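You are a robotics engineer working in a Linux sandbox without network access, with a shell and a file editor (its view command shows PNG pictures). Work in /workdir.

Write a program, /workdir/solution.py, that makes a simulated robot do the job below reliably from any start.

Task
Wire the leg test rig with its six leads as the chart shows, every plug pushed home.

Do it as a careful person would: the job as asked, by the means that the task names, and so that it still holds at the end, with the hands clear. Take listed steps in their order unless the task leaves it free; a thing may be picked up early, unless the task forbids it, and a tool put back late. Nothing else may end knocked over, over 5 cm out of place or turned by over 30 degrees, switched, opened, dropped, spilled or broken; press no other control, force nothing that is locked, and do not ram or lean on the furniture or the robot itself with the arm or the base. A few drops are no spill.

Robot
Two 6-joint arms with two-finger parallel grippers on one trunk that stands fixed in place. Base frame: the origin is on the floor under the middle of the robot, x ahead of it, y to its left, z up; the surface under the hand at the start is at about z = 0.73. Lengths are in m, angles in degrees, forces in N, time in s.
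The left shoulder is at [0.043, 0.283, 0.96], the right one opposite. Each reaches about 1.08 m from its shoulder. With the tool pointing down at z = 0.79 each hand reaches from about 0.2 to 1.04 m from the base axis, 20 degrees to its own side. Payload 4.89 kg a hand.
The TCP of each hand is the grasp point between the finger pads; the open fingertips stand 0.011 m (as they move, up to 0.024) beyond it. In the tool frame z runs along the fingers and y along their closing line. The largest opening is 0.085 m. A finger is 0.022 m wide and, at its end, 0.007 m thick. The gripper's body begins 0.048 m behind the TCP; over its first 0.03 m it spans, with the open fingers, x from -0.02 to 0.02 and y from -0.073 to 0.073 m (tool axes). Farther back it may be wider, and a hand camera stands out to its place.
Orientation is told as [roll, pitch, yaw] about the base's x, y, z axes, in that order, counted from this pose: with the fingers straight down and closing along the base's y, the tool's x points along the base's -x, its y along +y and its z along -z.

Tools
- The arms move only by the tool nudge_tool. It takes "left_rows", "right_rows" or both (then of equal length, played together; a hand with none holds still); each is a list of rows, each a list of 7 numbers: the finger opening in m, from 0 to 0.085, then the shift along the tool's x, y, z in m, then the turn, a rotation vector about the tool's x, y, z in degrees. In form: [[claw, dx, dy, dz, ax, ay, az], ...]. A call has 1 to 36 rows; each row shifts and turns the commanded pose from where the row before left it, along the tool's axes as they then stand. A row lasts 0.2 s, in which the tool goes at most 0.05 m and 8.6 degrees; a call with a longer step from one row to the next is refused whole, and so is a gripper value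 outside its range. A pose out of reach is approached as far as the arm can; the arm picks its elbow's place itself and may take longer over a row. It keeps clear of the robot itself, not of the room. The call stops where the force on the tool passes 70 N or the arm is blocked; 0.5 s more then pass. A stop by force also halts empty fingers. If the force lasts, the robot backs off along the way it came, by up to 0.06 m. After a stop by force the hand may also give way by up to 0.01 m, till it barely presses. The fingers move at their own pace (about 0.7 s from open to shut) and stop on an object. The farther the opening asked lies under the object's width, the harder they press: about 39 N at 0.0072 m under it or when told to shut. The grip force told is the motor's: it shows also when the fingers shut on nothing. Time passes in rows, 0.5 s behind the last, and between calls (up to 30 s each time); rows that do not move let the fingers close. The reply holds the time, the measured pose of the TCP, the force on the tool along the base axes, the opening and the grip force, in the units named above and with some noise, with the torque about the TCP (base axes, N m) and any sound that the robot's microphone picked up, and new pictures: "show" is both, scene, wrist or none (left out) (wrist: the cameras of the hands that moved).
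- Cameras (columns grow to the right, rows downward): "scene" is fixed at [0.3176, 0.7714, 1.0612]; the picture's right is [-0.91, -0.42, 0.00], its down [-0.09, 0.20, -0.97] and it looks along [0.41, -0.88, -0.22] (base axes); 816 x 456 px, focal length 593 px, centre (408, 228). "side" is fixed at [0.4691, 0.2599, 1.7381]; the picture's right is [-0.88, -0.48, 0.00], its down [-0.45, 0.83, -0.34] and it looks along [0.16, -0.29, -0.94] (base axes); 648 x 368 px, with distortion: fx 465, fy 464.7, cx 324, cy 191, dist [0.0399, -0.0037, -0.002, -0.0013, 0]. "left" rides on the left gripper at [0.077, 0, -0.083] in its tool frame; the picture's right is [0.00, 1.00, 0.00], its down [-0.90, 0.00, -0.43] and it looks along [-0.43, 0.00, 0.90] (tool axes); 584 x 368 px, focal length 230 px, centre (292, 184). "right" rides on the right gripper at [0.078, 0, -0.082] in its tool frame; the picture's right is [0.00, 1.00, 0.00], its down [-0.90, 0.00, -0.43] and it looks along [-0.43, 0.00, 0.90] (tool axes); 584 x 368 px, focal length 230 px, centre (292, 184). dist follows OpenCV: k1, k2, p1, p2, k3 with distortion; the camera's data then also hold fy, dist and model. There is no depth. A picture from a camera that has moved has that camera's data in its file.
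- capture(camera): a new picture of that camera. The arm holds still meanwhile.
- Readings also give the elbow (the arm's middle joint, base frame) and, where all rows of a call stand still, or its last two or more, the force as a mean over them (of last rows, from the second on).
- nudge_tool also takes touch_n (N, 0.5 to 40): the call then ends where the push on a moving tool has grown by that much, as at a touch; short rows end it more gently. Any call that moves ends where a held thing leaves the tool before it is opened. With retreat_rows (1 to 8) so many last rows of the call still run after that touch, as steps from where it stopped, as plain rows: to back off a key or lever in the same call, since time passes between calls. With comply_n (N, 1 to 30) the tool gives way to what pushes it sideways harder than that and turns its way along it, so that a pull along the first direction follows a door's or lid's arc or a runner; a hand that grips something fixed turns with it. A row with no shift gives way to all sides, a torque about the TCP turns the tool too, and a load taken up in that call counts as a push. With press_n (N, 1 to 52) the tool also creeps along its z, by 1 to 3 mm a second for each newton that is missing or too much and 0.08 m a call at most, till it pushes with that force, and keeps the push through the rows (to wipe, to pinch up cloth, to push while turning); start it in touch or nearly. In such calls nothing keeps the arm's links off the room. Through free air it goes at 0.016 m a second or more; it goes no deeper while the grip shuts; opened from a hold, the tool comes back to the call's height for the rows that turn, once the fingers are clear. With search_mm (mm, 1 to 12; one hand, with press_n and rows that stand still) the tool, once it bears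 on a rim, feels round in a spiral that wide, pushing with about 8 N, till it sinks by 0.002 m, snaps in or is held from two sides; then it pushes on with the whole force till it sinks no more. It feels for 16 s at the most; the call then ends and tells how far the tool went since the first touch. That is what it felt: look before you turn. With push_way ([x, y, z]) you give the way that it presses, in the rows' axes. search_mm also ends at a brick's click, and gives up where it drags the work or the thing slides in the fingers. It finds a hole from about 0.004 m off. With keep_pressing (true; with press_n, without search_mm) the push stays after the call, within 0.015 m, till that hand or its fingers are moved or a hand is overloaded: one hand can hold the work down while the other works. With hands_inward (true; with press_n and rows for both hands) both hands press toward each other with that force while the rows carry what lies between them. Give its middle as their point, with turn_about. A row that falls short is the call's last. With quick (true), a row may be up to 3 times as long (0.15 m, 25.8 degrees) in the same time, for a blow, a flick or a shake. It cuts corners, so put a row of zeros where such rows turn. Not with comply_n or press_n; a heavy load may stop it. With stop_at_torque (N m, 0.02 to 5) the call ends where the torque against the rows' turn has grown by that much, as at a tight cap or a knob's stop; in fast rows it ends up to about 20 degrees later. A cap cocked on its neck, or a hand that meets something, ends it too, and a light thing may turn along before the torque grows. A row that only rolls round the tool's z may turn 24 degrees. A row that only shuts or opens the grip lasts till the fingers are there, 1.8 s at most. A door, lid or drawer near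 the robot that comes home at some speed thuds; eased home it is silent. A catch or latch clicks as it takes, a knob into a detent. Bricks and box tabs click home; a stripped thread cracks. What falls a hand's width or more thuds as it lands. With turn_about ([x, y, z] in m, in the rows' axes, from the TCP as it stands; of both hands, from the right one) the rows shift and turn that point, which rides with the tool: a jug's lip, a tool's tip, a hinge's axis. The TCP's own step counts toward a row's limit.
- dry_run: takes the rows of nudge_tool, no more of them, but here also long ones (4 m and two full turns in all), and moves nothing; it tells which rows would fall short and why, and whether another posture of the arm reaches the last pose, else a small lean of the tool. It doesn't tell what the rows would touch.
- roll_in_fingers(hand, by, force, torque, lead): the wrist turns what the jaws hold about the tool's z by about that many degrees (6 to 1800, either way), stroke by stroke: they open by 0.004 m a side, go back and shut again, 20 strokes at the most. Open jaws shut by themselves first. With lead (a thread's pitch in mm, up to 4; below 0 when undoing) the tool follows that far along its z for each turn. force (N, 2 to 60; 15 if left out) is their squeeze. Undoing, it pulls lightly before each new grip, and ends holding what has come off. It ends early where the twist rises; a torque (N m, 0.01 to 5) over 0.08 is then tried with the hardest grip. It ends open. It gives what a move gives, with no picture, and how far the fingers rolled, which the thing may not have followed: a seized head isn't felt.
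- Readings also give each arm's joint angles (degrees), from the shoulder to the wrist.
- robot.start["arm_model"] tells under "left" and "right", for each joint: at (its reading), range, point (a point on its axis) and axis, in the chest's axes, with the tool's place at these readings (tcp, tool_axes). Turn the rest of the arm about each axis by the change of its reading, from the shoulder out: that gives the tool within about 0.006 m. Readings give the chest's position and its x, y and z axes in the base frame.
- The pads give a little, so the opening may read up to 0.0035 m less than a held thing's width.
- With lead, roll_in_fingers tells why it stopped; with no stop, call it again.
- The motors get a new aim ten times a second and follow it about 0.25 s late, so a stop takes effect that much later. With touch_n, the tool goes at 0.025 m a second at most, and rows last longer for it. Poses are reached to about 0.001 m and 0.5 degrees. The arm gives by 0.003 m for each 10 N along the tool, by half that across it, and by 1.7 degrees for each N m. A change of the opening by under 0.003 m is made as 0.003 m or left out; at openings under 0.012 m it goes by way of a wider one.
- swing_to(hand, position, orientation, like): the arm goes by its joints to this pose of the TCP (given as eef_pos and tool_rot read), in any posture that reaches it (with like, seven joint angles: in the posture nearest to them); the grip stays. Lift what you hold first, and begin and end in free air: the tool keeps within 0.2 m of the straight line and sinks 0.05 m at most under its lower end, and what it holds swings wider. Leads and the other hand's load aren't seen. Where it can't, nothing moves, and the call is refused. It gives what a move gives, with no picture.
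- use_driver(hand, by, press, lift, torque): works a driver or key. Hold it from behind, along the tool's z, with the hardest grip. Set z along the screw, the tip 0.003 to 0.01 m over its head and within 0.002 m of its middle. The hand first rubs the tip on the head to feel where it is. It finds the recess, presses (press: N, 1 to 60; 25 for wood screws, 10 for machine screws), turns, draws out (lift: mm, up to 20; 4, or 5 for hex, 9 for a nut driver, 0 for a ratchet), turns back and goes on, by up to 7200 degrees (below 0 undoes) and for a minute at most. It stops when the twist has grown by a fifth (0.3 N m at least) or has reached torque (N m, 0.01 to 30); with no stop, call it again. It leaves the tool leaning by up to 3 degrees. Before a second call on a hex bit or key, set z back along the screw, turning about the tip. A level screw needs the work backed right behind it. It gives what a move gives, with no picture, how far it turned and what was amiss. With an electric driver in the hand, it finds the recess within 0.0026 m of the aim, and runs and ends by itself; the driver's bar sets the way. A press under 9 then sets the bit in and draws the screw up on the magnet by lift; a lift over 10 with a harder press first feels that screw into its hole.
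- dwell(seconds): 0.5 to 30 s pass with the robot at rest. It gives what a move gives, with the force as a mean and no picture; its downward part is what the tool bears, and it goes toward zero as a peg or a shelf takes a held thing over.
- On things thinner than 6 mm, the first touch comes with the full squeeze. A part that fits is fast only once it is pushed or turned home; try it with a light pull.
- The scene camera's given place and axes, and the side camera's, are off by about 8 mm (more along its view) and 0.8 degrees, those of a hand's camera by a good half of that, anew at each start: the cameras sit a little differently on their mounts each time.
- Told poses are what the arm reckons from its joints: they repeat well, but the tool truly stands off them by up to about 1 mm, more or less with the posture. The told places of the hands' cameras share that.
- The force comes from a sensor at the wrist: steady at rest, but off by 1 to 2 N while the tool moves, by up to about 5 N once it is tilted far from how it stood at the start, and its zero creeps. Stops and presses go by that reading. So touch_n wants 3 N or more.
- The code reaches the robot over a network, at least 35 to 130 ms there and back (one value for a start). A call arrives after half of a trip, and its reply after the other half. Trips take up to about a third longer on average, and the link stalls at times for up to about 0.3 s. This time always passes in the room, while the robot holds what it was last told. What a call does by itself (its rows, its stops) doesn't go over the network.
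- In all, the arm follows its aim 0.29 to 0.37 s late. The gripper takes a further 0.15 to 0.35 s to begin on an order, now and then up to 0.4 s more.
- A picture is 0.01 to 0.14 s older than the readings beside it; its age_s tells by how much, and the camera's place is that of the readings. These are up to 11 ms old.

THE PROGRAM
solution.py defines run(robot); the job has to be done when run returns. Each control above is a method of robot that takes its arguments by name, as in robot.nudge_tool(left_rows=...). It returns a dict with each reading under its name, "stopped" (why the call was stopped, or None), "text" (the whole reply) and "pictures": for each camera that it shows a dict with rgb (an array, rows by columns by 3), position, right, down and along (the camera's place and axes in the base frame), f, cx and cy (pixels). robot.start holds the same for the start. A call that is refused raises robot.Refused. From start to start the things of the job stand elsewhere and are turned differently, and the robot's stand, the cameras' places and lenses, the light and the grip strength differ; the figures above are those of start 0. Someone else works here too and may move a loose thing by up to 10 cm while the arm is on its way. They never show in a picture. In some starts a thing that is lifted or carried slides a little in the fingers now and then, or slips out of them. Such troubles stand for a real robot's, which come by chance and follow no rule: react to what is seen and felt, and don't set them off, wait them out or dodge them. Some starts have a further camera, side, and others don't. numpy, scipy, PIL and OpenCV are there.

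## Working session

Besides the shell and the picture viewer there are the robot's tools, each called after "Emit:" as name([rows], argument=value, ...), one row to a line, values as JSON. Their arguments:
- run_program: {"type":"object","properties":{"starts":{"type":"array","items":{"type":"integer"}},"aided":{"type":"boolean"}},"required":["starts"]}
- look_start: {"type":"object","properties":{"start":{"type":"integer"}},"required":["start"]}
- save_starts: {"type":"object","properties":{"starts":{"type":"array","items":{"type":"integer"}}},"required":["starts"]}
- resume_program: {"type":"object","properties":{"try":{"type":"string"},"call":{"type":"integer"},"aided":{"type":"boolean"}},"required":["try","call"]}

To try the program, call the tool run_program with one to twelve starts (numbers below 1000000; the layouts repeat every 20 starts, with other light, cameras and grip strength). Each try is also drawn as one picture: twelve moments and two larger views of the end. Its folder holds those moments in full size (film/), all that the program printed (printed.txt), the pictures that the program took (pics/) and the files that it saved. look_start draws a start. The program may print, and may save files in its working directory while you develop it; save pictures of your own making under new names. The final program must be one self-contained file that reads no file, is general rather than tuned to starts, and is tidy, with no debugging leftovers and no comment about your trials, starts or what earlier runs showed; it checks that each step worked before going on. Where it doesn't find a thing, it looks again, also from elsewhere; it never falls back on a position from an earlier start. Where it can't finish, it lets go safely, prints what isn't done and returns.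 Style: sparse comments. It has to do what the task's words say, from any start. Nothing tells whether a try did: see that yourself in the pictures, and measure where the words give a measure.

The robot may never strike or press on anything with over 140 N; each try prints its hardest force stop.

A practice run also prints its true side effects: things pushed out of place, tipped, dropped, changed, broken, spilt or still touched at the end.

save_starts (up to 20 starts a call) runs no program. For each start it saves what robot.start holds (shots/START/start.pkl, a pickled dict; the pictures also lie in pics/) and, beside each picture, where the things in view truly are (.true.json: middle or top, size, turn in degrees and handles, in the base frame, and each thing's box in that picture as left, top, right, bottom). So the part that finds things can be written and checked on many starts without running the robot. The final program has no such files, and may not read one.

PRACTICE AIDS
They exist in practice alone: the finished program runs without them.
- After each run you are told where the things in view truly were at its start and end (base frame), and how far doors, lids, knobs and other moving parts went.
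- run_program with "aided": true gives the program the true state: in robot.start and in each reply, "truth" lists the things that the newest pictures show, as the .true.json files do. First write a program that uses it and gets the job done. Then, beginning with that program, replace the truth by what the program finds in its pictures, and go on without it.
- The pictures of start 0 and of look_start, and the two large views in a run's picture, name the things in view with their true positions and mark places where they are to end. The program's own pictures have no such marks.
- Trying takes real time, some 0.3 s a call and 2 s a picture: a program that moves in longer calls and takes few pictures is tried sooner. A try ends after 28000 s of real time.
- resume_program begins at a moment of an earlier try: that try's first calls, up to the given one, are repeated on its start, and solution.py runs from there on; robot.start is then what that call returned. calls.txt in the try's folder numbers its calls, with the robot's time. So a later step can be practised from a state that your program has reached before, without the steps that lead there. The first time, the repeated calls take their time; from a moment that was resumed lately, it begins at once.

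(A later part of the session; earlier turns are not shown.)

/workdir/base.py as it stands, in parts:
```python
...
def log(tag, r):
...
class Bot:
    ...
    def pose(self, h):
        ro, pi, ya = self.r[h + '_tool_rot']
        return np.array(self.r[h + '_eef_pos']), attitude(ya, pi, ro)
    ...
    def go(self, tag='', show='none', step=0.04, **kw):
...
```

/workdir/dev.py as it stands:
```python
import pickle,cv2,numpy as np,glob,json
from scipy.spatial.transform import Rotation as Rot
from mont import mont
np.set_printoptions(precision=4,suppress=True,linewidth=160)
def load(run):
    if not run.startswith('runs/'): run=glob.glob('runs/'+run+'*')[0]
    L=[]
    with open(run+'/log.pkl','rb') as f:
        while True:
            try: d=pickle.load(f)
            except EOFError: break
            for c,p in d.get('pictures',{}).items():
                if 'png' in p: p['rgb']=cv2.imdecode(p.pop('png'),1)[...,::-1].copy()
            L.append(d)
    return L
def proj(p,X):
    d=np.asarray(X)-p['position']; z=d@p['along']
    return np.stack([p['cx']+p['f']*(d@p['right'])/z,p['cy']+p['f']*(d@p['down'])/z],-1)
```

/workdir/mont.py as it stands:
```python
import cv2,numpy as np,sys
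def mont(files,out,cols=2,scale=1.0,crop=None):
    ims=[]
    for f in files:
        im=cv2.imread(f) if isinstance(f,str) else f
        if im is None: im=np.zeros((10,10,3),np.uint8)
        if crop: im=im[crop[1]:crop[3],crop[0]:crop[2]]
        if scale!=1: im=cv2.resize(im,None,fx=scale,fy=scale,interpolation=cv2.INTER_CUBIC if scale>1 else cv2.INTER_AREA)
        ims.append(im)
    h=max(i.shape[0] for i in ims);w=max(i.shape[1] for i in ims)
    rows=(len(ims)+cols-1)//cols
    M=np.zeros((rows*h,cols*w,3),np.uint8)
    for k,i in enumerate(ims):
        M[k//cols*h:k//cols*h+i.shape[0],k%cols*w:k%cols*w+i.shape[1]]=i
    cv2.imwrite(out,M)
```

Emit:
run_program(starts=[0], aided=true)

```text
start 0: the program ran to its end; ended at 143 s after 66 calls; force stops 1, the hardest at 70 N; side effects: none; picture: runs/003_start0/film.png
truly, at the start (base frame, m): power lead middle [0.664, 0.24, 0.733]; power plug middle [0.724, 0.331, 0.736], turned -62.0 degrees; power plug middle [0.773, 0.239, 0.736], turned -62.0 degrees; sensor lead middle [0.575, 0.101, 0.733]; sensor plug middle [0.682, 0.104, 0.736], turned -113.0 degrees; sensor plug middle [0.647, 0.021, 0.737], turned -113.0 degrees; sensor lead middle [0.685, 0.018, 0.733]; sensor plug middle [0.785, 0.066, 0.736], turned -93.0 degrees; sensor plug middle [0.781, -0.023, 0.736], turned -93.0 degrees; bus lead middle [0.585, -0.13, 0.733]; bus plug middle [0.652, -0.078, 0.736], turned -71.0 degrees; bus plug middle [0.67, -0.131, 0.736], turned -71.0 degrees; bus lead middle [0.687, -0.157, 0.733]; bus plug middle [0.775, -0.143, 0.736], turned -122.0 degrees; bus plug middle [0.746, -0.191, 0.736], turned -122.0 degrees; bus lead middle [0.641, -0.338, 0.733]
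truly, at the end (base frame, m): power lead middle [0.713, 0.197, 0.759]; power plug middle [0.796, 0.3, 0.773], turned -89.0 degrees; power plug middle [0.796, 0.095, 0.773], turned -91.0 degrees; sensor lead middle [0.711, 0.138, 0.759]; sensor plug middle [0.798, 0.23, 0.772], turned -90.0 degrees; sensor plug middle [0.798, 0.045, 0.772], turned -90.0 degrees; sensor lead middle [0.689, 0.023, 0.733]; sensor plug middle [0.787, 0.068, 0.736], turned -100.0 degrees; sensor plug middle [0.786, -0.024, 0.736], turned -93.0 degrees; bus lead middle [0.585, -0.13, 0.733]; bus plug middle [0.652, -0.078, 0.736], turned -71.0 degrees; bus plug middle [0.67, -0.131, 0.736], turned -71.0 degrees; bus lead middle [0.727, -0.131, 0.759]; bus plug middle [0.793, -0.133, 0.738], turned -144.0 degrees; bus plug middle [0.794, -0.125, 0.773], turned -90.0 degrees; bus lead middle [0.641, -0.338, 0.733]
2, -0.1899, 0.7572] [-0.1, -0.4, -32.3] [0.3, -0.1, 0.8] 0.016 39.0 ['stops so far: 1, the hardest at 70 N']
lift 2 rows 3.2 s 130.2 None [([0.7431, -0.1894, 0.7965], [0.2, 0.1, -31.8], [0.0, 0.7, -0.1], 0.016)]
pre 6 rows 4.8 s 132.2 None [([0.7748, -0.1239, 0.7922], [0.0, 0.2, 0.0], [0.7, -0.2, -0.2], 0.016)]
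touch 4.2 134.4 stopped in row 5 (right hand): the force on the tool changed by as much as was asked; the commanded pose now lies on the row's line, as far along as the tool got [0.7842, -0.1245, 0.7931] [0.0, 0.2, 0.0] [-0.5, 0.1, 0.7] 0.016 39.1 ['stops so far: 1, the hardest at 70 N', "stopped in row 5 (right hand): the force on the tool changed by as much as was asked; the commanded pose now lies on the row's line, as far along as the tool got"]
search 7.3 137.8 stopped in row 2 (right hand): it sank and bears again, or is held from two sides; the commanded pose is now the measured one [0.793, -0.1249, 0.794] [-0.5, 3.1, -0.3] [-1.2, -0.4, -0.8] 0.016 39.1 ['the right tool went since the first touch: [0.0071, -0.0001, 0.001]', 'stops so far: 1, the hardest at 70 N', 'stopped in row 2 (right hand): it sank and bears again, or is held from two sides; the commanded pose is now the measured one']
pull 1.8 139.6 stopped in row 6 (right hand): the force on the tool changed by as much as was asked; the commanded pose now lies on the row's line, as far along as the tool got [0.7929, -0.1249, 0.7939] [-0.6, 3.0, -0.3] [0.0, -0.2, -0.5] 0.016 39.3 ['stops so far: 1, the hardest at 70 N', "stopped in row 6 (right hand): the force on the tool changed by as much as was asked; the commanded pose now lies on the row's line, as far along as the tool got"]
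open 1.9 141.1 None [0.793, -0.1248, 0.7939] [-0.8, 3.4, -0.3] [0.6, 0.2, -0.7] 0.03 0.1 ['stops so far: 1, the hardest at 70 N']
up 5 rows 2.3 s 143.0 None [([0.7123, -0.125, 0.8934], [-0.8, 3.3, -0.3], [0.2, 0.2, 0.0], 0.0852)]
   power plug [0.796, 0.3, 0.773] -89.0 88 [0.765, 0.78]
   power plug [0.796, 0.095, 0.773] -91.0 88 [0.765, 0.78]
   sensor plug [0.798, 0.23, 0.772] -90.0 90 [0.765, 0.779]
   sensor plug [0.798, 0.045, 0.772] -90.0 89 [0.765, 0.779]
   sensor plug [0.787, 0.068, 0.736] -100.0 90 [0.73, 0.743]
   sensor plug [0.786, -0.024, 0.736] -93.0 90 [0.73, 0.743]
   bus plug [0.652, -0.078, 0.736] -71.0 90 [0.73, 0.743]
   bus plug [0.67, -0.131, 0.736] -71.0 90 [0.73, 0.743]
   bus plug [0.793, -0.133, 0.738] -144.0 90 [0.73, 0.745]
   bus plug [0.794, -0.125, 0.773] -90.0 88 [0.765, 0.78]
```

```bash
cd /workdir; cut -c1-330 runs/003*/printed.txt | grep -v '^   '
```

```text
t 9 rows 1.5 s 2.6 None [([0.5004, 0.3, 0.7702], [0.2, -0.1, 0.0], [0.4, 0.6, 0.4], 0.0128)]
touch 1.2 4.2 stopped in row 5 (left hand): the force on the tool changed by as much as was asked; the commanded pose now lies on the row's line, as far along as the tool got [0.5003, 0.3, 0.7543] [0.2, -0.1, 0.0] [0.8, 0.4, 1.1] 0.0128 0.0 ["stopped in row 5 (left hand): the force on the tool changed by as much as was asked; th
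t 1 rows 1.0 s 5.8 None [([0.5001, 0.2999, 0.7702], [-0.5, 0.2, 0.0], [0.2, 0.5, 0.0], 0.0296)]
touch 1.3 7.5 stopped in row 6 (left hand): the force on the tool changed by as much as was asked; the commanded pose now lies on the row's line, as far along as the tool got [0.5002, 0.3001, 0.7537] [-0.4, 0.2, 0.0] [0.5, -0.7, 1.4] 0.0296 0.1 ["stopped in row 6 (left hand): the force on the tool changed by as much as was asked
t 3 rows 0.7 s 8.9 None [([0.4993, 0.2997, 0.8495], [0.2, -0.1, 0.0], [0.6, 0.1, -0.1], 0.0296)]
PLUG {'name': 'power plug', 'centre': [0.724, 0.331, 0.736], 'size': [0.013, 0.013, 0.046], 'yaw': -62.0, 'tilt': 90, 'foot_top_z': [0.73, 0.743]}
above 6 rows 1.5 s 11.0 None [([0.7232, 0.3297, 0.817], [-0.1, 0.1, 27.8], [0.0, 0.4, 0.1], 0.0328)]
down 4 rows 2.0 s 12.5 None [([0.7226, 0.3305, 0.7571], [0.0, -0.1, 28.1], [0.2, 0.8, 0.3], 0.0328)]
shut 2.0 14.1 None [0.7225, 0.3306, 0.757] [0.0, -0.1, 28.1] [0.1, 0.5, 0.2] 0.0132 39.1 []
lift 3 rows 2.7 s 15.4 None [([0.722, 0.3293, 0.7967], [0.0, -0.1, 28.1], [-0.4, 0.6, -0.5], 0.0128)]
pre 6 rows 3.6 s 17.4 None [([0.7778, 0.3009, 0.7918], [0.1, 0.2, 0.1], [-0.2, 0.2, 0.3], 0.0132)]
touch 3.8 19.5 stopped in row 5 (left hand): the force on the tool changed by as much as was asked; the commanded pose now lies on the row's line, as far along as the tool got [0.7858, 0.2997, 0.7923] [0.0, 0.3, 0.1] [-2.5, -0.7, 1.9] 0.0128 39.0 ["stopped in row 5 (left hand): the force on the tool changed by as much as was ask
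search 6.7 23.7 stopped in row 2 (left hand): it sank and bears again, or is held from two sides; the commanded pose is now the measured one [0.7961, 0.2997, 0.7939] [-0.6, 4.6, 0.1] [-2.9, 0.3, 2.2] 0.0128 39.3 ['the left tool went since the first touch: [0.0096, 0.0, 0.0014]', 'heard: snap', 'stopped in row 2 (left hand): it s
pull 1.3 25.4 stopped in row 5 (left hand): the force on the tool changed by as much as was asked; the commanded pose now lies on the row's line, as far along as the tool got [0.796, 0.2997, 0.7939] [-0.6, 4.4, 0.1] [0.3, 0.3, 0.0] 0.0128 38.5 ["stopped in row 5 (left hand): the force on the tool changed by as much as was asked;
open 1.5 26.8 None [0.796, 0.2997, 0.7939] [-0.6, 4.4, 0.1] [0.1, 0.2, 0.1] 0.03 0.1 []
up 5 rows 1.7 s 28.5 None [([0.7162, 0.3003, 0.8932], [-0.7, 4.3, 0.1], [0.7, 0.8, 0.0], 0.0852)]
PLUG {'name': 'power plug', 'centre': [0.774, 0.239, 0.736], 'size': [0.013, 0.013, 0.046], 'yaw': -64.0, 'tilt': 90, 'foot_top_z': [0.73, 0.743]}
above 4 rows 1.1 s 30.8 None [([0.7725, 0.2379, 0.8172], [0.1, 0.4, 26.1], [0.3, 0.2, 0.6], 0.0316)]
down 4 rows 1.2 s 32.3 None [([0.7723, 0.2387, 0.7567], [0.1, -0.1, 26.1], [0.3, 0.0, 0.4], 0.0316)]
shut 1.5 33.8 None [0.7723, 0.2387, 0.7568] [0.1, -0.1, 26.1] [0.4, 0.4, 0.5] 0.0132 38.7 []
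lift 3 rows 2.6 s 35.2 None [([0.7726, 0.2377, 0.7974], [0.1, -0.1, 26.1], [0.4, 0.6, 0.3], 0.0132)]
pre 9 rows 4.1 s 37.8 None [([0.7765, 0.0957, 0.7916], [-0.3, -0.2, -0.3], [0.1, 0.8, -0.2], 0.0132)]
touch 3.5 39.8 stopped in row 5 (left hand): the force on the tool changed by as much as was asked; the commanded pose now lies on the row's line, as far along as the tool got [0.7855, 0.0949, 0.7919] [-0.2, -0.1, -0.3] [0.2, -0.2, 0.1] 0.0132 38.6 ["stopped in row 5 (left hand): the force on the tool changed by as much as was a
search 7.7 44.2 stopped in row 2 (left hand): it sank and bears again, or is held from two sides; the commanded pose is now the measured one [0.7964, 0.0946, 0.794] [0.0, 5.2, -0.1] [-2.6, -0.3, 2.3] 0.0132 38.8 ['the left tool went since the first touch: [0.0089, -0.0002, 0.0017]', 'heard: snap', 'stopped in row 2 (left hand): 
pull 2.1 46.0 stopped in row 6 (left hand): the force on the tool changed by as much as was asked; the commanded pose now lies on the row's line, as far along as the tool got [0.7962, 0.0946, 0.7939] [0.0, 5.0, -0.1] [0.2, 0.3, 0.5] 0.0132 38.9 ["stopped in row 6 (left hand): the force on the tool changed by as much as was asked
open 2.4 47.6 None [0.7962, 0.0946, 0.7939] [0.0, 5.0, -0.1] [-0.3, 0.5, 0.3] 0.03 0.1 []
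up 5 rows 2.6 s 49.3 None [([0.7159, 0.0953, 0.894], [0.1, 5.1, 0.0], [0.5, 0.5, 0.3], 0.0848)]
PLUG {'name': 'sensor plug', 'centre': [0.682, 0.104, 0.736], 'size': [0.013, 0.013, 0.051], 'yaw': -113.0, 'tilt': 90, 'foot_top_z': [0.73, 0.743]}
above 4 rows 0.9 s 50.9 None [([0.6789, 0.1051, 0.8171], [-0.1, 0.0, -23.1], [0.5, 0.3, 0.6], 0.032)]
down 4 rows 2.1 s 52.5 None [([0.6785, 0.1056, 0.7567], [-0.1, 0.1, -23.1], [-0.2, 0.4, 0.2], 0.032)]
shut 3.2 54.0 None [0.6785, 0.1058, 0.7567] [-0.1, 0.0, -23.1] [-0.2, 0.5, 0.3] 0.0132 38.4 []
lift 3 rows 3.1 s 55.4 None [([0.6782, 0.1059, 0.7967], [-0.1, 0.0, -23.1], [0.1, 0.2, -0.1], 0.0132)]
pre 9 rows 5.6 s 58.0 None [([0.7731, 0.2301, 0.7919], [0.2, 0.1, -0.1], [0.1, 0.0, 0.1], 0.0132)]
touch 3.4 59.7 None [0.7819, 0.2304, 0.7922] [0.2, 0.1, -0.1] [-1.1, -0.1, 0.3] 0.0132 39.1 []
search 8.7 64.3 stopped in row 2 (left hand): it sank and bears again, or is held from two sides; the commanded pose is now the measured one [0.7952, 0.2292, 0.7934] [0.4, 2.9, 0.2] [-2.7, 0.7, 2.2] 0.0128 38.9 ['the left tool went since the first touch: [0.0108, -0.0004, 0.001]', 'heard: snap', 'stopped in row 2 (left hand): it
pull 1.6 66.2 stopped in row 6 (left hand): the force on the tool changed by as much as was asked; the commanded pose now lies on the row's line, as far along as the tool got [0.795, 0.2292, 0.7933] [0.4, 2.7, 0.2] [0.4, 0.9, 0.3] 0.0128 39.0 ["stopped in row 6 (left hand): the force on the tool changed by as much as was asked; 
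open 1.7 67.5 None [0.7951, 0.2292, 0.7934] [0.1, 3.1, 0.2] [0.0, 0.8, 0.4] 0.03 0.1 []
up 5 rows 2.0 s 69.3 None [([0.7145, 0.2291, 0.8927], [0.3, 3.1, 0.2], [0.5, 0.4, 0.3], 0.0852)]
PLUG {'name': 'sensor plug', 'centre': [0.646, 0.021, 0.737], 'size': [0.013, 0.013, 0.051], 'yaw': -157.0, 'tilt': 90, 'foot_top_z': [0.73, 0.743]}
above 10 rows 1.8 s 72.1 None [([0.6448, 0.0247, 0.8167], [0.0, 0.1, -67.2], [0.1, 0.4, 0.7], 0.0316)]
down 3 rows 1.9 s 73.4 None [([0.6446, 0.0247, 0.7572], [-0.1, 0.1, -67.1], [0.6, 0.5, 1.1], 0.0316)]
shut 3.7 75.0 None [0.6446, 0.0246, 0.7579] [-0.1, 0.0, -67.1] [0.4, -0.3, 2.7] 0.0132 39.4 []
lift 2 rows 3.1 s 76.2 None [([0.6437, 0.025, 0.796], [0.0, -0.1, -66.6], [0.9, 0.4, 0.0], 0.0132)]
pre 11 rows 7.3 s 79.1 None [([0.7733, 0.045, 0.7926], [0.1, 0.0, -0.4], [-0.1, 0.0, 0.0], 0.0132)]
touch 4.4 81.0 stopped in row 5 (left hand): the force on the tool changed by as much as was asked; the commanded pose now lies on the row's line, as far along as the tool got [0.7821, 0.045, 0.7935] [0.1, -0.1, -0.4] [-0.1, 0.5, 0.2] 0.0132 38.5 ["stopped in row 5 (left hand): the force on the tool changed by as much as was ask
search 7.6 85.4 stopped in row 2 (left hand): it sank and bears again, or is held from two sides; the commanded pose is now the measured one [0.7951, 0.0445, 0.7947] [0.3, 3.4, -0.1] [-3.7, 0.3, 2.8] 0.0128 38.8 ['the left tool went since the first touch: [0.0108, -0.0003, 0.0011]', 'heard: snap', 'stopped in row 2 (left hand): 
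pull 1.6 87.2 stopped in row 6 (left hand): the force on the tool changed by as much as was asked; the commanded pose now lies on the row's line, as far along as the tool got [0.795, 0.0445, 0.7946] [0.3, 3.2, -0.1] [-0.4, 0.6, 0.8] 0.0128 38.7 ["stopped in row 6 (left hand): the force on the tool changed by as much as was asked
open 2.2 88.5 None [0.7951, 0.0446, 0.7946] [0.1, 3.6, -0.2] [-0.4, 0.6, 0.8] 0.03 0.1 []
up 5 rows 1.9 s 90.3 None [([0.7147, 0.0443, 0.8946], [0.4, 3.4, -0.1], [0.8, 0.6, 0.3], 0.0852)]
away 8 rows 2.0 s 92.8 None [([0.5508, 0.3006, 0.9501], [-0.2, 0.3, -0.2], [-0.1, 0.1, 0.2], 0.0852)]
PLUG {'name': 'bus plug', 'centre': [0.775, -0.143, 0.736], 'size': [0.016, 0.013, 0.05], 'yaw': -122.0, 'tilt': 90, 'foot_top_z': [0.73, 0.743]}
above 10 rows 1.4 s 95.6 None [([0.7711, -0.1419, 0.8158], [-0.3, 0.4, -31.9], [0.2, 0.4, 0.4], 0.0324)]
down 3 rows 1.7 s 97.0 stopped in row 3 (right hand): the force on the tool passed its limit at 70 N (the readings are from after the stop); the commanded pose is now the measured one [([0.7724, -0.1413, 0.7699], [0.1, -0.4, -31.8], [-0.4, 0.6, 0.7], 0.0324)]
shut 1.1 98.3 None [0.7725, -0.1413, 0.7696] [0.0, -0.4, -31.8] [-0.1, 0.4, 0.4] 0.0 28.8 ['stops so far: 1, the hardest at 70 N']
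lift 2 rows 1.9 s 99.5 None [([0.7718, -0.1412, 0.7969], [-0.1, 0.3, -31.8], [0.3, 0.6, 0.0], 0.0)]
pre 6 rows 2.7 s 101.5 None [([0.7741, -0.0541, 0.7916], [-0.1, 0.2, -0.2], [0.3, -0.1, 0.2], 0.0)]
touch 1.7 103.2 None [0.7841, -0.0543, 0.7919] [-0.1, 0.2, -0.3] [0.4, 0.7, 0.2] 0.0 29.1 ['stops so far: 1, the hardest at 70 N']
search 16.9 120.0 None [0.7989, -0.0631, 0.7985] [-0.3, 0.0, -0.1] [-9.7, 3.9, 3.3] 0.0 29.4 ['the right tool went since the first touch: [0.0, -0.0087, 0.0065]', 'stops so far: 1, the hardest at 70 N']
pull 0.8 121.1 stopped in row 2 (right hand): the force on the tool changed by as much as was asked; the commanded pose now lies on the row's line, as far along as the tool got [0.7987, -0.0638, 0.798] [-0.3, 0.0, -0.1] [-1.3, 0.9, 0.3] 0.0 28.5 ['stops so far: 1, the hardest at 70 N', "stopped in row 2 (right hand): the force o
open 1.5 122.6 None [0.7987, -0.065, 0.7975] [-0.3, 0.0, -0.1] [-1.9, -1.5, 0.8] 0.0296 0.2 ['stops so far: 1, the hardest at 70 N']
up 5 rows 2.3 s 124.4 None [([0.7181, -0.0646, 0.8969], [-0.3, -0.2, -0.1], [0.5, 0.7, 0.2], 0.0852)]
PLUG {'name': 'bus plug', 'centre': [0.746, -0.191, 0.736], 'size': [0.016, 0.013, 0.05], 'yaw': -122.0, 'tilt': 90, 'foot_top_z': [0.73, 0.743]}
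above 5 rows 1.6 s 126.2 None [([0.743, -0.1888, 0.8173], [-0.1, 0.3, -31.9], [0.6, 0.0, 0.2], 0.032)]
down 4 rows 1.5 s 127.7 None [([0.7432, -0.1899, 0.7573], [-0.1, -0.4, -32.3], [-0.1, -0.2, 0.7], 0.032)]
shut 2.2 129.0 None [0.7432, -0.1899, 0.7572] [-0.1, -0.4, -32.3] [0.3, -0.1, 0.8] 0.016 39.0 ['stops so far: 1, the hardest at 70 N']
lift 2 rows 3.2 s 130.2 None [([0.7431, -0.1894, 0.7965], [0.2, 0.1, -31.8], [0.0, 0.7, -0.1], 0.016)]
pre 6 rows 4.8 s 132.2 None [([0.7748, -0.1239, 0.7922], [0.0, 0.2, 0.0], [0.7, -0.2, -0.2], 0.016)]
touch 4.2 134.4 stopped in row 5 (right hand): the force on the tool changed by as much as was asked; the commanded pose now lies on the row's line, as far along as the tool got [0.7842, -0.1245, 0.7931] [0.0, 0.2, 0.0] [-0.5, 0.1, 0.7] 0.016 39.1 ['stops so far: 1, the hardest at 70 N', "stopped in row 5 (right hand): the force
search 7.3 137.8 stopped in row 2 (right hand): it sank and bears again, or is held from two sides; the commanded pose is now the measured one [0.793, -0.1249, 0.794] [-0.5, 3.1, -0.3] [-1.2, -0.4, -0.8] 0.016 39.1 ['the right tool went since the first touch: [0.0071, -0.0001, 0.001]', 'stops so far: 1, the hardest at 70 N', 'st
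pull 1.8 139.6 stopped in row 6 (right hand): the force on the tool changed by as much as was asked; the commanded pose now lies on the row's line, as far along as the tool got [0.7929, -0.1249, 0.7939] [-0.6, 3.0, -0.3] [0.0, -0.2, -0.5] 0.016 39.3 ['stops so far: 1, the hardest at 70 N', "stopped in row 6 (right hand): the for
open 1.9 141.1 None [0.793, -0.1248, 0.7939] [-0.8, 3.4, -0.3] [0.6, 0.2, -0.7] 0.03 0.1 ['stops so far: 1, the hardest at 70 N']
up 5 rows 2.3 s 143.0 None [([0.7123, -0.125, 0.8934], [-0.8, 3.3, -0.3], [0.2, 0.2, 0.0], 0.0852)]
```

```bash
cd /workdir
grep '^   ' runs/003*/printed.txt | awk 'NR%10==1{print ""}{printf "%s |", $0}' | sed 's/ plug//g; s/\[0.73, 0.743\]//g; s/  */ /g' | cut -c1-500; python3 -c "
from dev import *
L=load('003')
ims=[d['pictures']['scene']['rgb'][230:440,100:560,::-1] for d in L if d['tag']=='up']
ims+=[d['pictures']['left']['rgb'][::-1,::-1,::-1][:210,62:522] for d in L if d['tag'] in('pre','search','open') and 'left_' and 'left' in d['pictures']][:6]
ims+=[d['pictures']['right']['rgb'][::-1,::-1,::-1][:210,62:522] for d in L if d['tag'] in('pre','search','open') and 'right' in d['pictures']][-3:]
mont(ims,'v/a.png',3,1.3)
"
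```

```text
 power [0.796, 0.3, 0.773] -90.0 87 [0.765, 0.78] | power [0.774, 0.239, 0.736] -64.0 90 | sensor [0.682, 0.104, 0.736] -113.0 90 | sensor [0.647, 0.021, 0.737] -113.0 89 [0.73, 0.744] | sensor [0.785, 0.066, 0.736] -93.0 90 | sensor [0.781, -0.023, 0.736] -93.0 90 | bus [0.652, -0.078, 0.736] -71.0 90 | bus [0.67, -0.131, 0.736] -71.0 90 | bus [0.775, -0.143, 0.736] -122.0 90 | bus [0.746, -0.191, 0.736] -122.0 90 |
 power [0.796, 0.3, 0.773] -90.0 88 [0.765, 0.78] | power [0.796, 0.095, 0.773] -90.0 87 [0.765, 0.781] | sensor [0.682, 0.104, 0.736] -113.0 90 | sensor [0.647, 0.021, 0.737] -113.0 89 [0.73, 0.744] | sensor [0.785, 0.066, 0.736] -93.0 90 | sensor [0.781, -0.023, 0.736] -93.0 90 | bus [0.652, -0.078, 0.736] -71.0 90 | bus [0.67, -0.131, 0.736] -71.0 90 | bus [0.775, -0.143, 0.736] -122.0 90 | bus [0.746, -0.191, 0.736] -122.0 90 |
 power [0.796, 0.3, 0.773] -90.0 88 [0.765, 0.78] | power [0.796, 0.095, 0.773] -91.0 88 [0.765, 0.78] | sensor [0.798, 0.23, 0.772] -90.0 89 [0.765, 0.779] | sensor [0.646, 0.021, 0.737] -157.0 90 | sensor [0.785, 0.066, 0.736] -93.0 90 | sensor [0.781, -0.023, 0.736] -93.0 90 | bus [0.652, -0.078, 0.736] -71.0 90 | bus [0.67, -0.131, 0.736] -71.0 90 | bus [0.775, -0.143, 0.736] -122.0 90 | bus [0.746, -0.191, 0.736] -122.0 90 |
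 power [0.796, 0.3, 0.773] -89.0 88 [0.765, 0.78] | power [0.796, 0.095, 0.773] -91.0 88 [0.765, 0.78] | sensor [0.798, 0.23, 0.772] -90.0 90 [0.765, 0.779] | sensor [0.798, 0.045, 0.772] -90.0 89 [0.765, 0.779] | sensor [0.787, 0.068, 0.736] -100.0 90 | sensor [0.786, -0.024, 0.736] -93.0 90 | bus [0.652, -0.078, 0.736] -71.0 90 | bus [0.67, -0.131, 0.736] -71.0 90 | bus [0.775, -0.143, 0.736] -122.0 90 | bus [0.746, -0.191, 0.736] -122.0 90 |
 power [0.796, 0.3, 0.773] -89.0 88 [0.765, 0.78] | power [0.796, 0.095, 0.773] -91.0 88 [0.765, 0.78] | sensor [0.798, 0.23, 0.772] -90.0 90 [0.765, 0.779] | sensor [0.798, 0.045, 0.772] -90.0 89 [0.765, 0.779] | sensor [0.787, 0.068, 0.736] -100.0 90 | sensor [0.786, -0.024, 0.736] -93.0 90 | bus [0.652, -0.078, 0.736] -71.0 90 | bus [0.67, -0.131, 0.736] -71.0 90 | bus [0.775, -0.143, 0.736] -122.0 90 | bus [0.746, -0.191, 0.736] -122.0 90 |
 power [0.796, 0.3, 0.773] -89.0 88 [0.765, 0.78] | power [0.796, 0.095, 0.773] -91.0 88 [0.765, 0.78] | sensor [0.798, 0.23, 0.772] -90.0 90 [0.765, 0.779] | sensor [0.798, 0.045, 0.772] -90.0 89 [0.765, 0.779] | sensor [0.787, 0.068, 0.736] -100.0 90 | sensor [0.786, -0.024, 0.736] -93.0 90 | bus [0.652, -0.078, 0.736] -71.0 90 | bus [0.67, -0.131, 0.736] -71.0 90 | bus [0.793, -0.133, 0.738] -144.0 90 [0.73, 0.745] | bus [0.794, -0.125, 0.773] -90.0 88 [0.765, 0.78] |
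```

View /workdir/v/a.png

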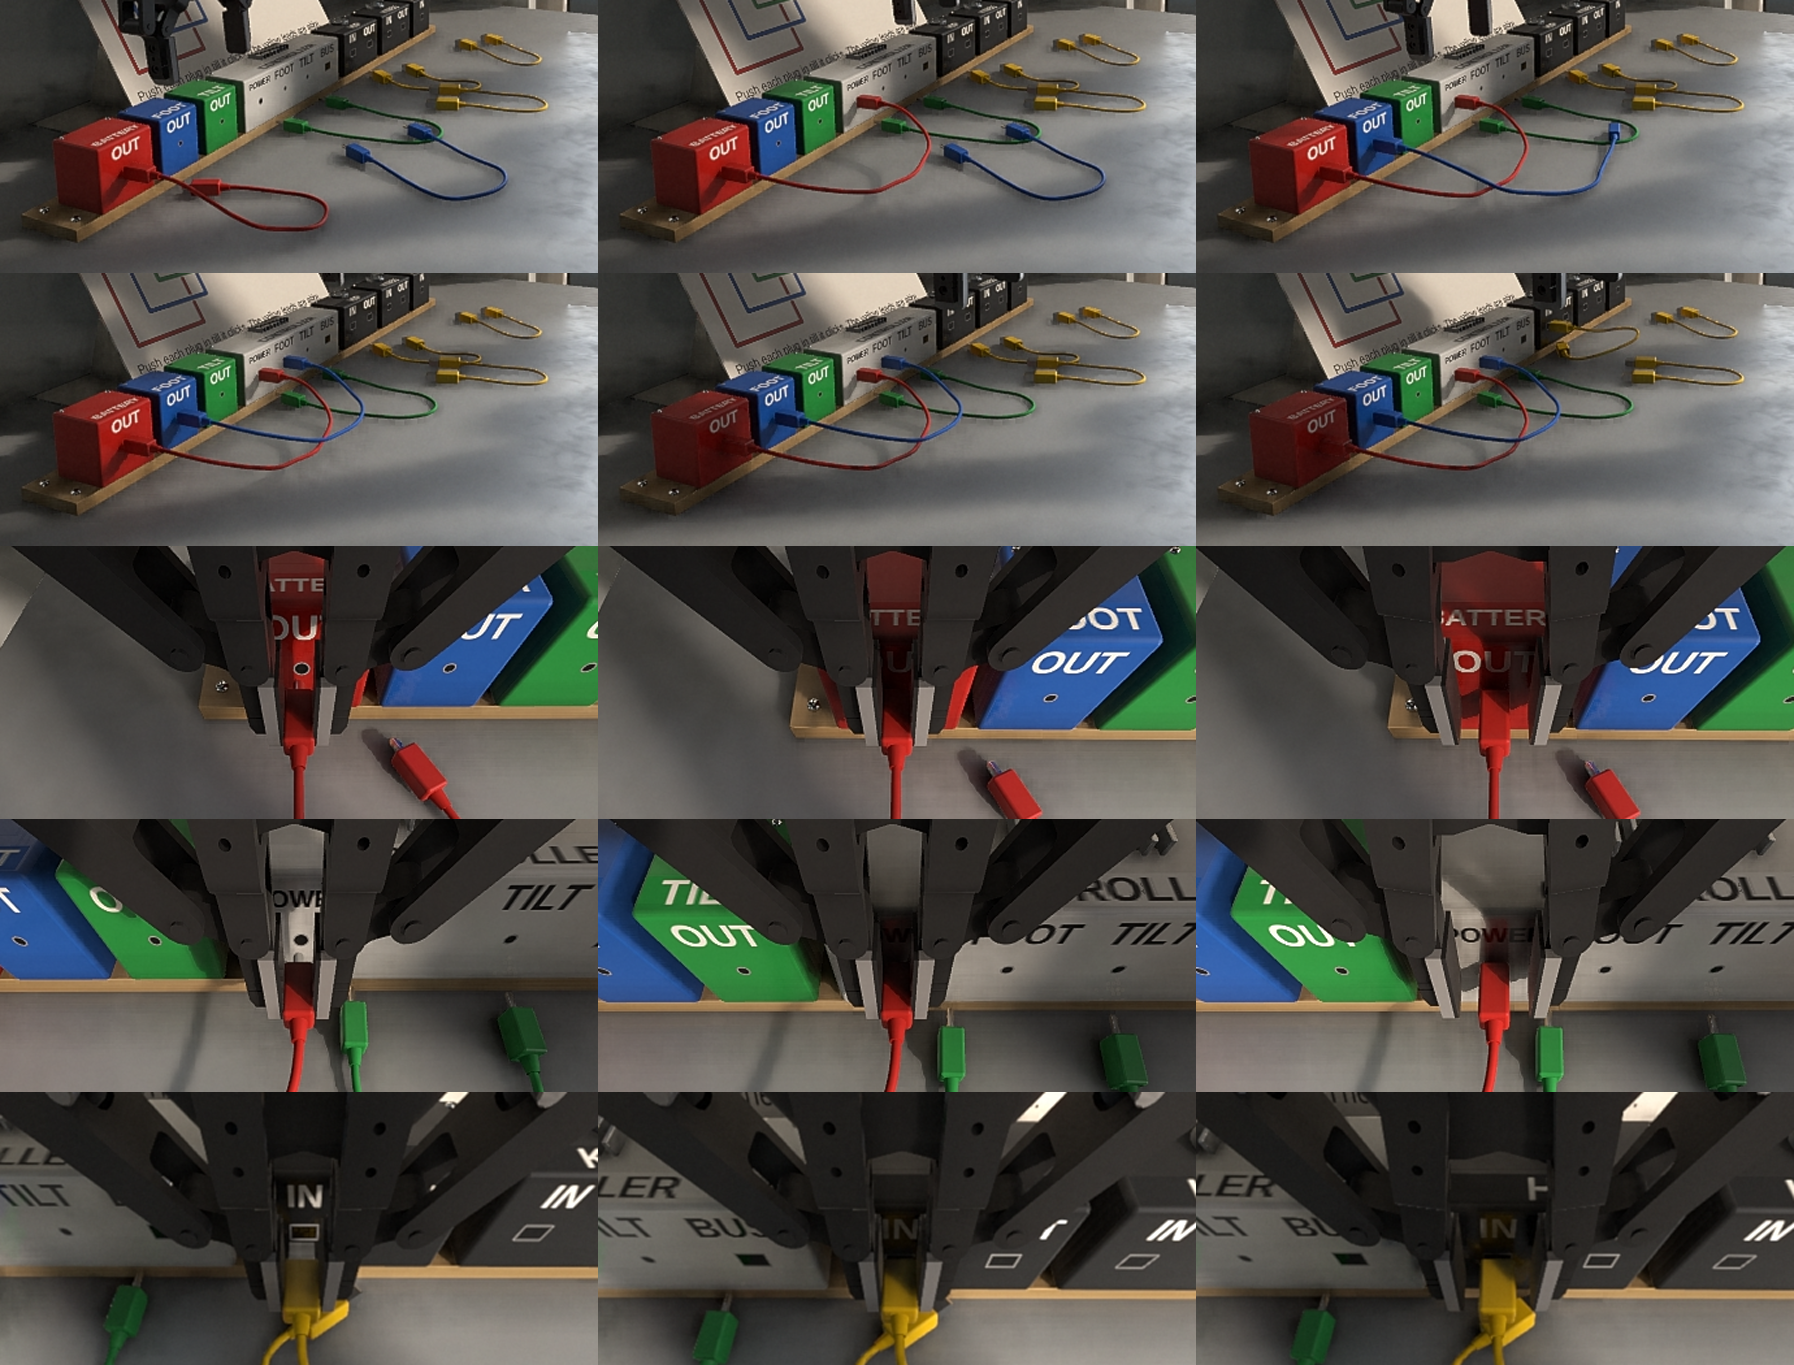

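```bash
cd /workdir; cat base.py > solution.py; cat >> solution.py <<'E'

S=np.array([0,70,135,205,255,305,355,425,475,540,590,665])/1000
PIN={'power':0.0095,'sensor':0.014,'bus':0.013}
def run(robot):
    b = Bot(robot)
    A = attitude
    def call(tag,h,rows,**kw):
        r=robot.nudge_tool(**{h+'_rows':rows},**kw); b.r={**b.r,**r}; log(tag,r)
        extra=[l[:70] for l in r['text'].split('\n') if not l.startswith(('left','right','chest','clock','stops so'))]
        print('#',tag,r['clock'],r[h+'_eef_pos'],r[h+'_tool_rot'],r[h+'_wrist_force'],r[h+'_moment'],r[h+'_finger_gap'],extra)
        return r
    def plugs():
        return [t for t in b.r['truth'] if 'plug' in t['name']]
    def do(h,idx,k,pitch,mode):
        t=plugs()[idx]; kind=t['name'].split()[0]; ya=t['yaw']+90
        ya=(ya+90)%180-90
        print('# PLUG',t['centre'],ya,pitch,mode)
        e=np.array([np.cos(np.radians(ya)),np.sin(np.radians(ya)),0])
        c=np.array(t['centre'])-e*((PIN[kind]-0.01)/2+0.002); c[2]=0.7365
        a=np.radians(-pitch)
        up=(0.0243*np.cos(a)+0.011*np.sin(a)+0.0015-0.0065)
        back=(up)*np.tan(a)-0.003*np.sin(a)*2
        p=c-e*back+(0,0,up)
        b.go('above',**{h:[(p+(0,0,0.06),A(ya,pitch),0.028)]})
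        b.go('down',step=0.02,**{h:[(p,A(ya,pitch),0.028)]})
        call('shut',h,[[0,0,0,0,0,0,0]],show='wrist'); b.claw[h]=0
        z=0.7715+b.pose(h)[0][2]-0.7365
        b.go('lift',step=0.02,**{h:[(p+(-0.01,0,0.04),A(ya,pitch),0)]})
        q=np.array([0.8085-0.0155-PIN[kind]-back,0.3004-S[k],z])
        b.go('pre',step=0.02,**{h:[(q-(0.02,0,0),A(0,pitch),0),(q-(0.004,0,0),A(0,pitch),0)]})
        b.go('pre',step=0.02,**{h:[(q-(0.003,0,0),A(0,pitch),0)]},show='wrist')
        w=A(0,pitch).T@np.array([1.,0,0])
        row=lambda d:[0,*(w*d),0,0,0]
        if mode=='plain':
            call('touch',h,[row(0.002)]*10,touch_n=5)
            for i in range(12):
                r=call('push',h,[row(0.0015),row(0),row(0)])
                if 'heard' in r['text'] or r[h+'_wrist_force'][0]<-38: break
            call('push',h,[row(0.0015),row(0),row(0)])
        else:
            call('touch',h,[row(0.002)]*10,touch_n=3)
            call('search',h,[row(0)]*2,press_n=mode,search_mm=4,push_way=list(w))
        call('look',h,[row(0)]*3,show='wrist')
        print('#   ',[plugs()[idx][k] for k in('centre','yaw','tilt')])
        if idx==6:
            for i in range(8):
                r=call('pull',h,[row(-0.001),row(0),row(0)])
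            call('search',h,[row(0)]*2,press_n=40,search_mm=4,push_way=list(w))
        call('open',h,[[0.028,0,0,0,0,0,0]]); b.claw[h]=0.028
        p,R=b.pose(h)
        b.go('up',**{h:[(p+(0,0,0.04),R,None),(p+(-0.08,0,0.1),A(),0.085)]},show='both')
        for t in plugs()[6:]: print('#  ',t['centre'],t['yaw'],t['tilt'],t['foot_top_z'])
    do('right',8,6,-20,'plain')
    do('right',9,7,0,'plain')
    do('right',6,8,-20,40)
    do('right',7,9,0,40)
    b.go('away',right=[((0.55,-0.3,0.95),A(),0.085)],show='both')
    do('left',4,2,0,'plain')
    do('left',0,0,-20,'plain')
E
```

```text
(no output)
```

Emit:
run_program(starts=[0], aided=true)

```text
start 0: the program ran to its end; ended at 217 s after 115 calls; force stops 0; side effects: none; picture: runs/004_start0/film.png
truly, at the start (base frame, m): power lead middle [0.664, 0.24, 0.733]; power plug middle [0.724, 0.331, 0.736], turned -62.0 degrees; power plug middle [0.773, 0.239, 0.736], turned -62.0 degrees; sensor lead middle [0.575, 0.101, 0.733]; sensor plug middle [0.682, 0.104, 0.736], turned -113.0 degrees; sensor plug middle [0.647, 0.021, 0.737], turned -113.0 degrees; sensor lead middle [0.685, 0.018, 0.733]; sensor plug middle [0.785, 0.066, 0.736], turned -93.0 degrees; sensor plug middle [0.781, -0.023, 0.736], turned -93.0 degrees; bus lead middle [0.585, -0.13, 0.733]; bus plug middle [0.652, -0.078, 0.736], turned -71.0 degrees; bus plug middle [0.67, -0.131, 0.736], turned -71.0 degrees; bus lead middle [0.687, -0.157, 0.733]; bus plug middle [0.775, -0.143, 0.736], turned -122.0 degrees; bus plug middle [0.746, -0.191, 0.736], turned -122.0 degrees; bus lead middle [0.641, -0.338, 0.733]
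truly, at the end (base frame, m): power lead middle [0.693, 0.258, 0.744]; power plug middle [0.796, 0.3, 0.772], turned -90.0 degrees; power plug middle [0.773, 0.239, 0.736], turned -63.0 degrees; sensor lead middle [0.584, 0.114, 0.734]; sensor plug middle [0.682, 0.104, 0.736], turned -116.0 degrees; sensor plug middle [0.672, 0.086, 0.737], turned -86.0 degrees; sensor lead middle [0.703, 0.085, 0.745]; sensor plug middle [0.798, 0.165, 0.772], turned -90.0 degrees; sensor plug middle [0.784, -0.018, 0.736], turned -122.0 degrees; bus lead middle [0.724, -0.195, 0.745]; bus plug middle [0.793, -0.177, 0.771], turned -85.0 degrees; bus plug middle [0.753, -0.123, 0.736], turned -8.0 degrees; bus lead middle [0.727, -0.113, 0.752]; bus plug middle [0.798, -0.055, 0.772], turned -90.0 degrees; bus plug middle [0.791, -0.127, 0.771], turned -84.0 degrees; bus lead middle [0.641, -0.338, 0.733]

#   [0.753, -0.123, 0.736] -8.0 90 [0.73, 0.743]
#   [0.798, -0.055, 0.772] -90.0 90 [0.765, 0.779]
#   [0.791, -0.127, 0.771] -84.0 94 [0.763, 0.779]
# PLUG [0.724, 0.331, 0.736] 28.0 -20 plain
above 5 rows 1.4 s 191.1 None [([0.7179, 0.3276, 0.8186], [-0.3, -20.1, 28.1], [0.6, 0.0, 0.6], 0.0276)]
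down 4 rows 1.0 s 192.7 None [([0.7175, 0.3271, 0.7578], [0.3, -20.1, 27.8], [0.4, 0.0, 0.5], 0.0276)]
# shut 194.2 [0.7175, 0.3272, 0.7577] [0.3, -20.1, 27.9] [0.2, 0.4, 0.6] [-0.04, 0.08, 0.01] 0.0132 []
lift 3 rows 2.4 s 195.7 None [([0.707, 0.3277, 0.798], [0.3, -19.8, 27.9], [0.2, -0.4, -0.1], 0.0132)]
pre 6 rows 3.5 s 197.6 None [([0.7737, 0.3008, 0.793], [-0.5, -20.2, 0.4], [-0.9, 0.7, 0.5], 0.0132)]
pre 1 rows 2.3 s 198.5 None [([0.7752, 0.3, 0.7928], [0.0, -20.0, -0.3], [-0.8, 0.4, 0.7], 0.0132)]
# touch 200.2 [0.7795, 0.2997, 0.7934] [-0.1, -20.0, -0.3] [-1.1, -0.6, 0.5] [-0.07, -0.03, -0.05] 0.0132 ['stopped in row 5 (left hand): the force on the tool changed by as much']
# push 201.5 [0.7795, 0.2997, 0.7933] [-0.1, -20.0, -0.3] [-4.0, -0.9, 2.2] [-0.09, -0.06, -0.05] 0.0132 []
# push 202.8 [0.7813, 0.3, 0.7934] [0.0, -19.9, -0.3] [-6.0, 0.1, 3.1] [-0.04, 0.01, -0.01] 0.0132 []
# push 204.2 [0.7819, 0.2998, 0.7936] [0.0, -19.8, -0.3] [-6.2, 0.0, 1.9] [-0.01, 0.06, 0.01] 0.0128 []
# push 205.5 [0.7834, 0.2999, 0.7933] [0.1, -20.0, -0.4] [-8.1, -0.7, 3.0] [-0.04, 0.07, -0.01] 0.0128 []
# push 206.8 [0.7839, 0.2999, 0.7933] [0.1, -19.9, -0.4] [-10.5, -0.2, 3.8] [-0.08, 0.15, -0.02] 0.0128 []
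# push 208.2 [0.7847, 0.2995, 0.7934] [0.2, -19.7, -0.3] [-13.3, 0.8, 4.3] [-0.03, 0.24, 0.02] 0.0128 []
# push 209.5 [0.7851, 0.2997, 0.7938] [0.2, -19.5, -0.4] [-16.1, 0.2, 4.6] [-0.03, 0.26, 0.0] 0.0128 []
# push 210.8 [0.789, 0.2998, 0.7933] [0.1, -19.9, -0.4] [-8.6, -1.1, 3.1] [-0.11, 0.15, -0.03] 0.0128 ['heard: snap']
# push 212.2 [0.7891, 0.2998, 0.7934] [0.1, -19.8, -0.4] [-9.9, -0.5, 2.2] [-0.08, 0.18, 0.01] 0.0128 []
# look 213.5 [0.7891, 0.2998, 0.7934] [0.1, -19.8, -0.4] [-9.8, -0.6, 2.1] [-0.06, 0.17, 0.02] 0.0128 []
#    [[0.796, 0.3, 0.772], -90.0, 90]
# open 215.3 [0.7891, 0.2998, 0.7934] [0.1, -19.8, -0.3] [0.0, 0.5, 0.6] [-0.05, 0.05, 0.01] 0.028 []
up 5 rows 2.5 s 217.0 None [([0.7125, 0.2997, 0.8931], [0.1, -0.5, -0.2], [0.5, -0.1, 0.8], 0.0852)]
#   [0.793, -0.177, 0.771] -85.0 92 [0.764, 0.779]
#   [0.753, -0.123, 0.736] -8.0 90 [0.73, 0.743]
#   [0.798, -0.055, 0.772] -90.0 90 [0.765, 0.779]
#   [0.791, -0.127, 0.771] -84.0 94 [0.763, 0.779]
```

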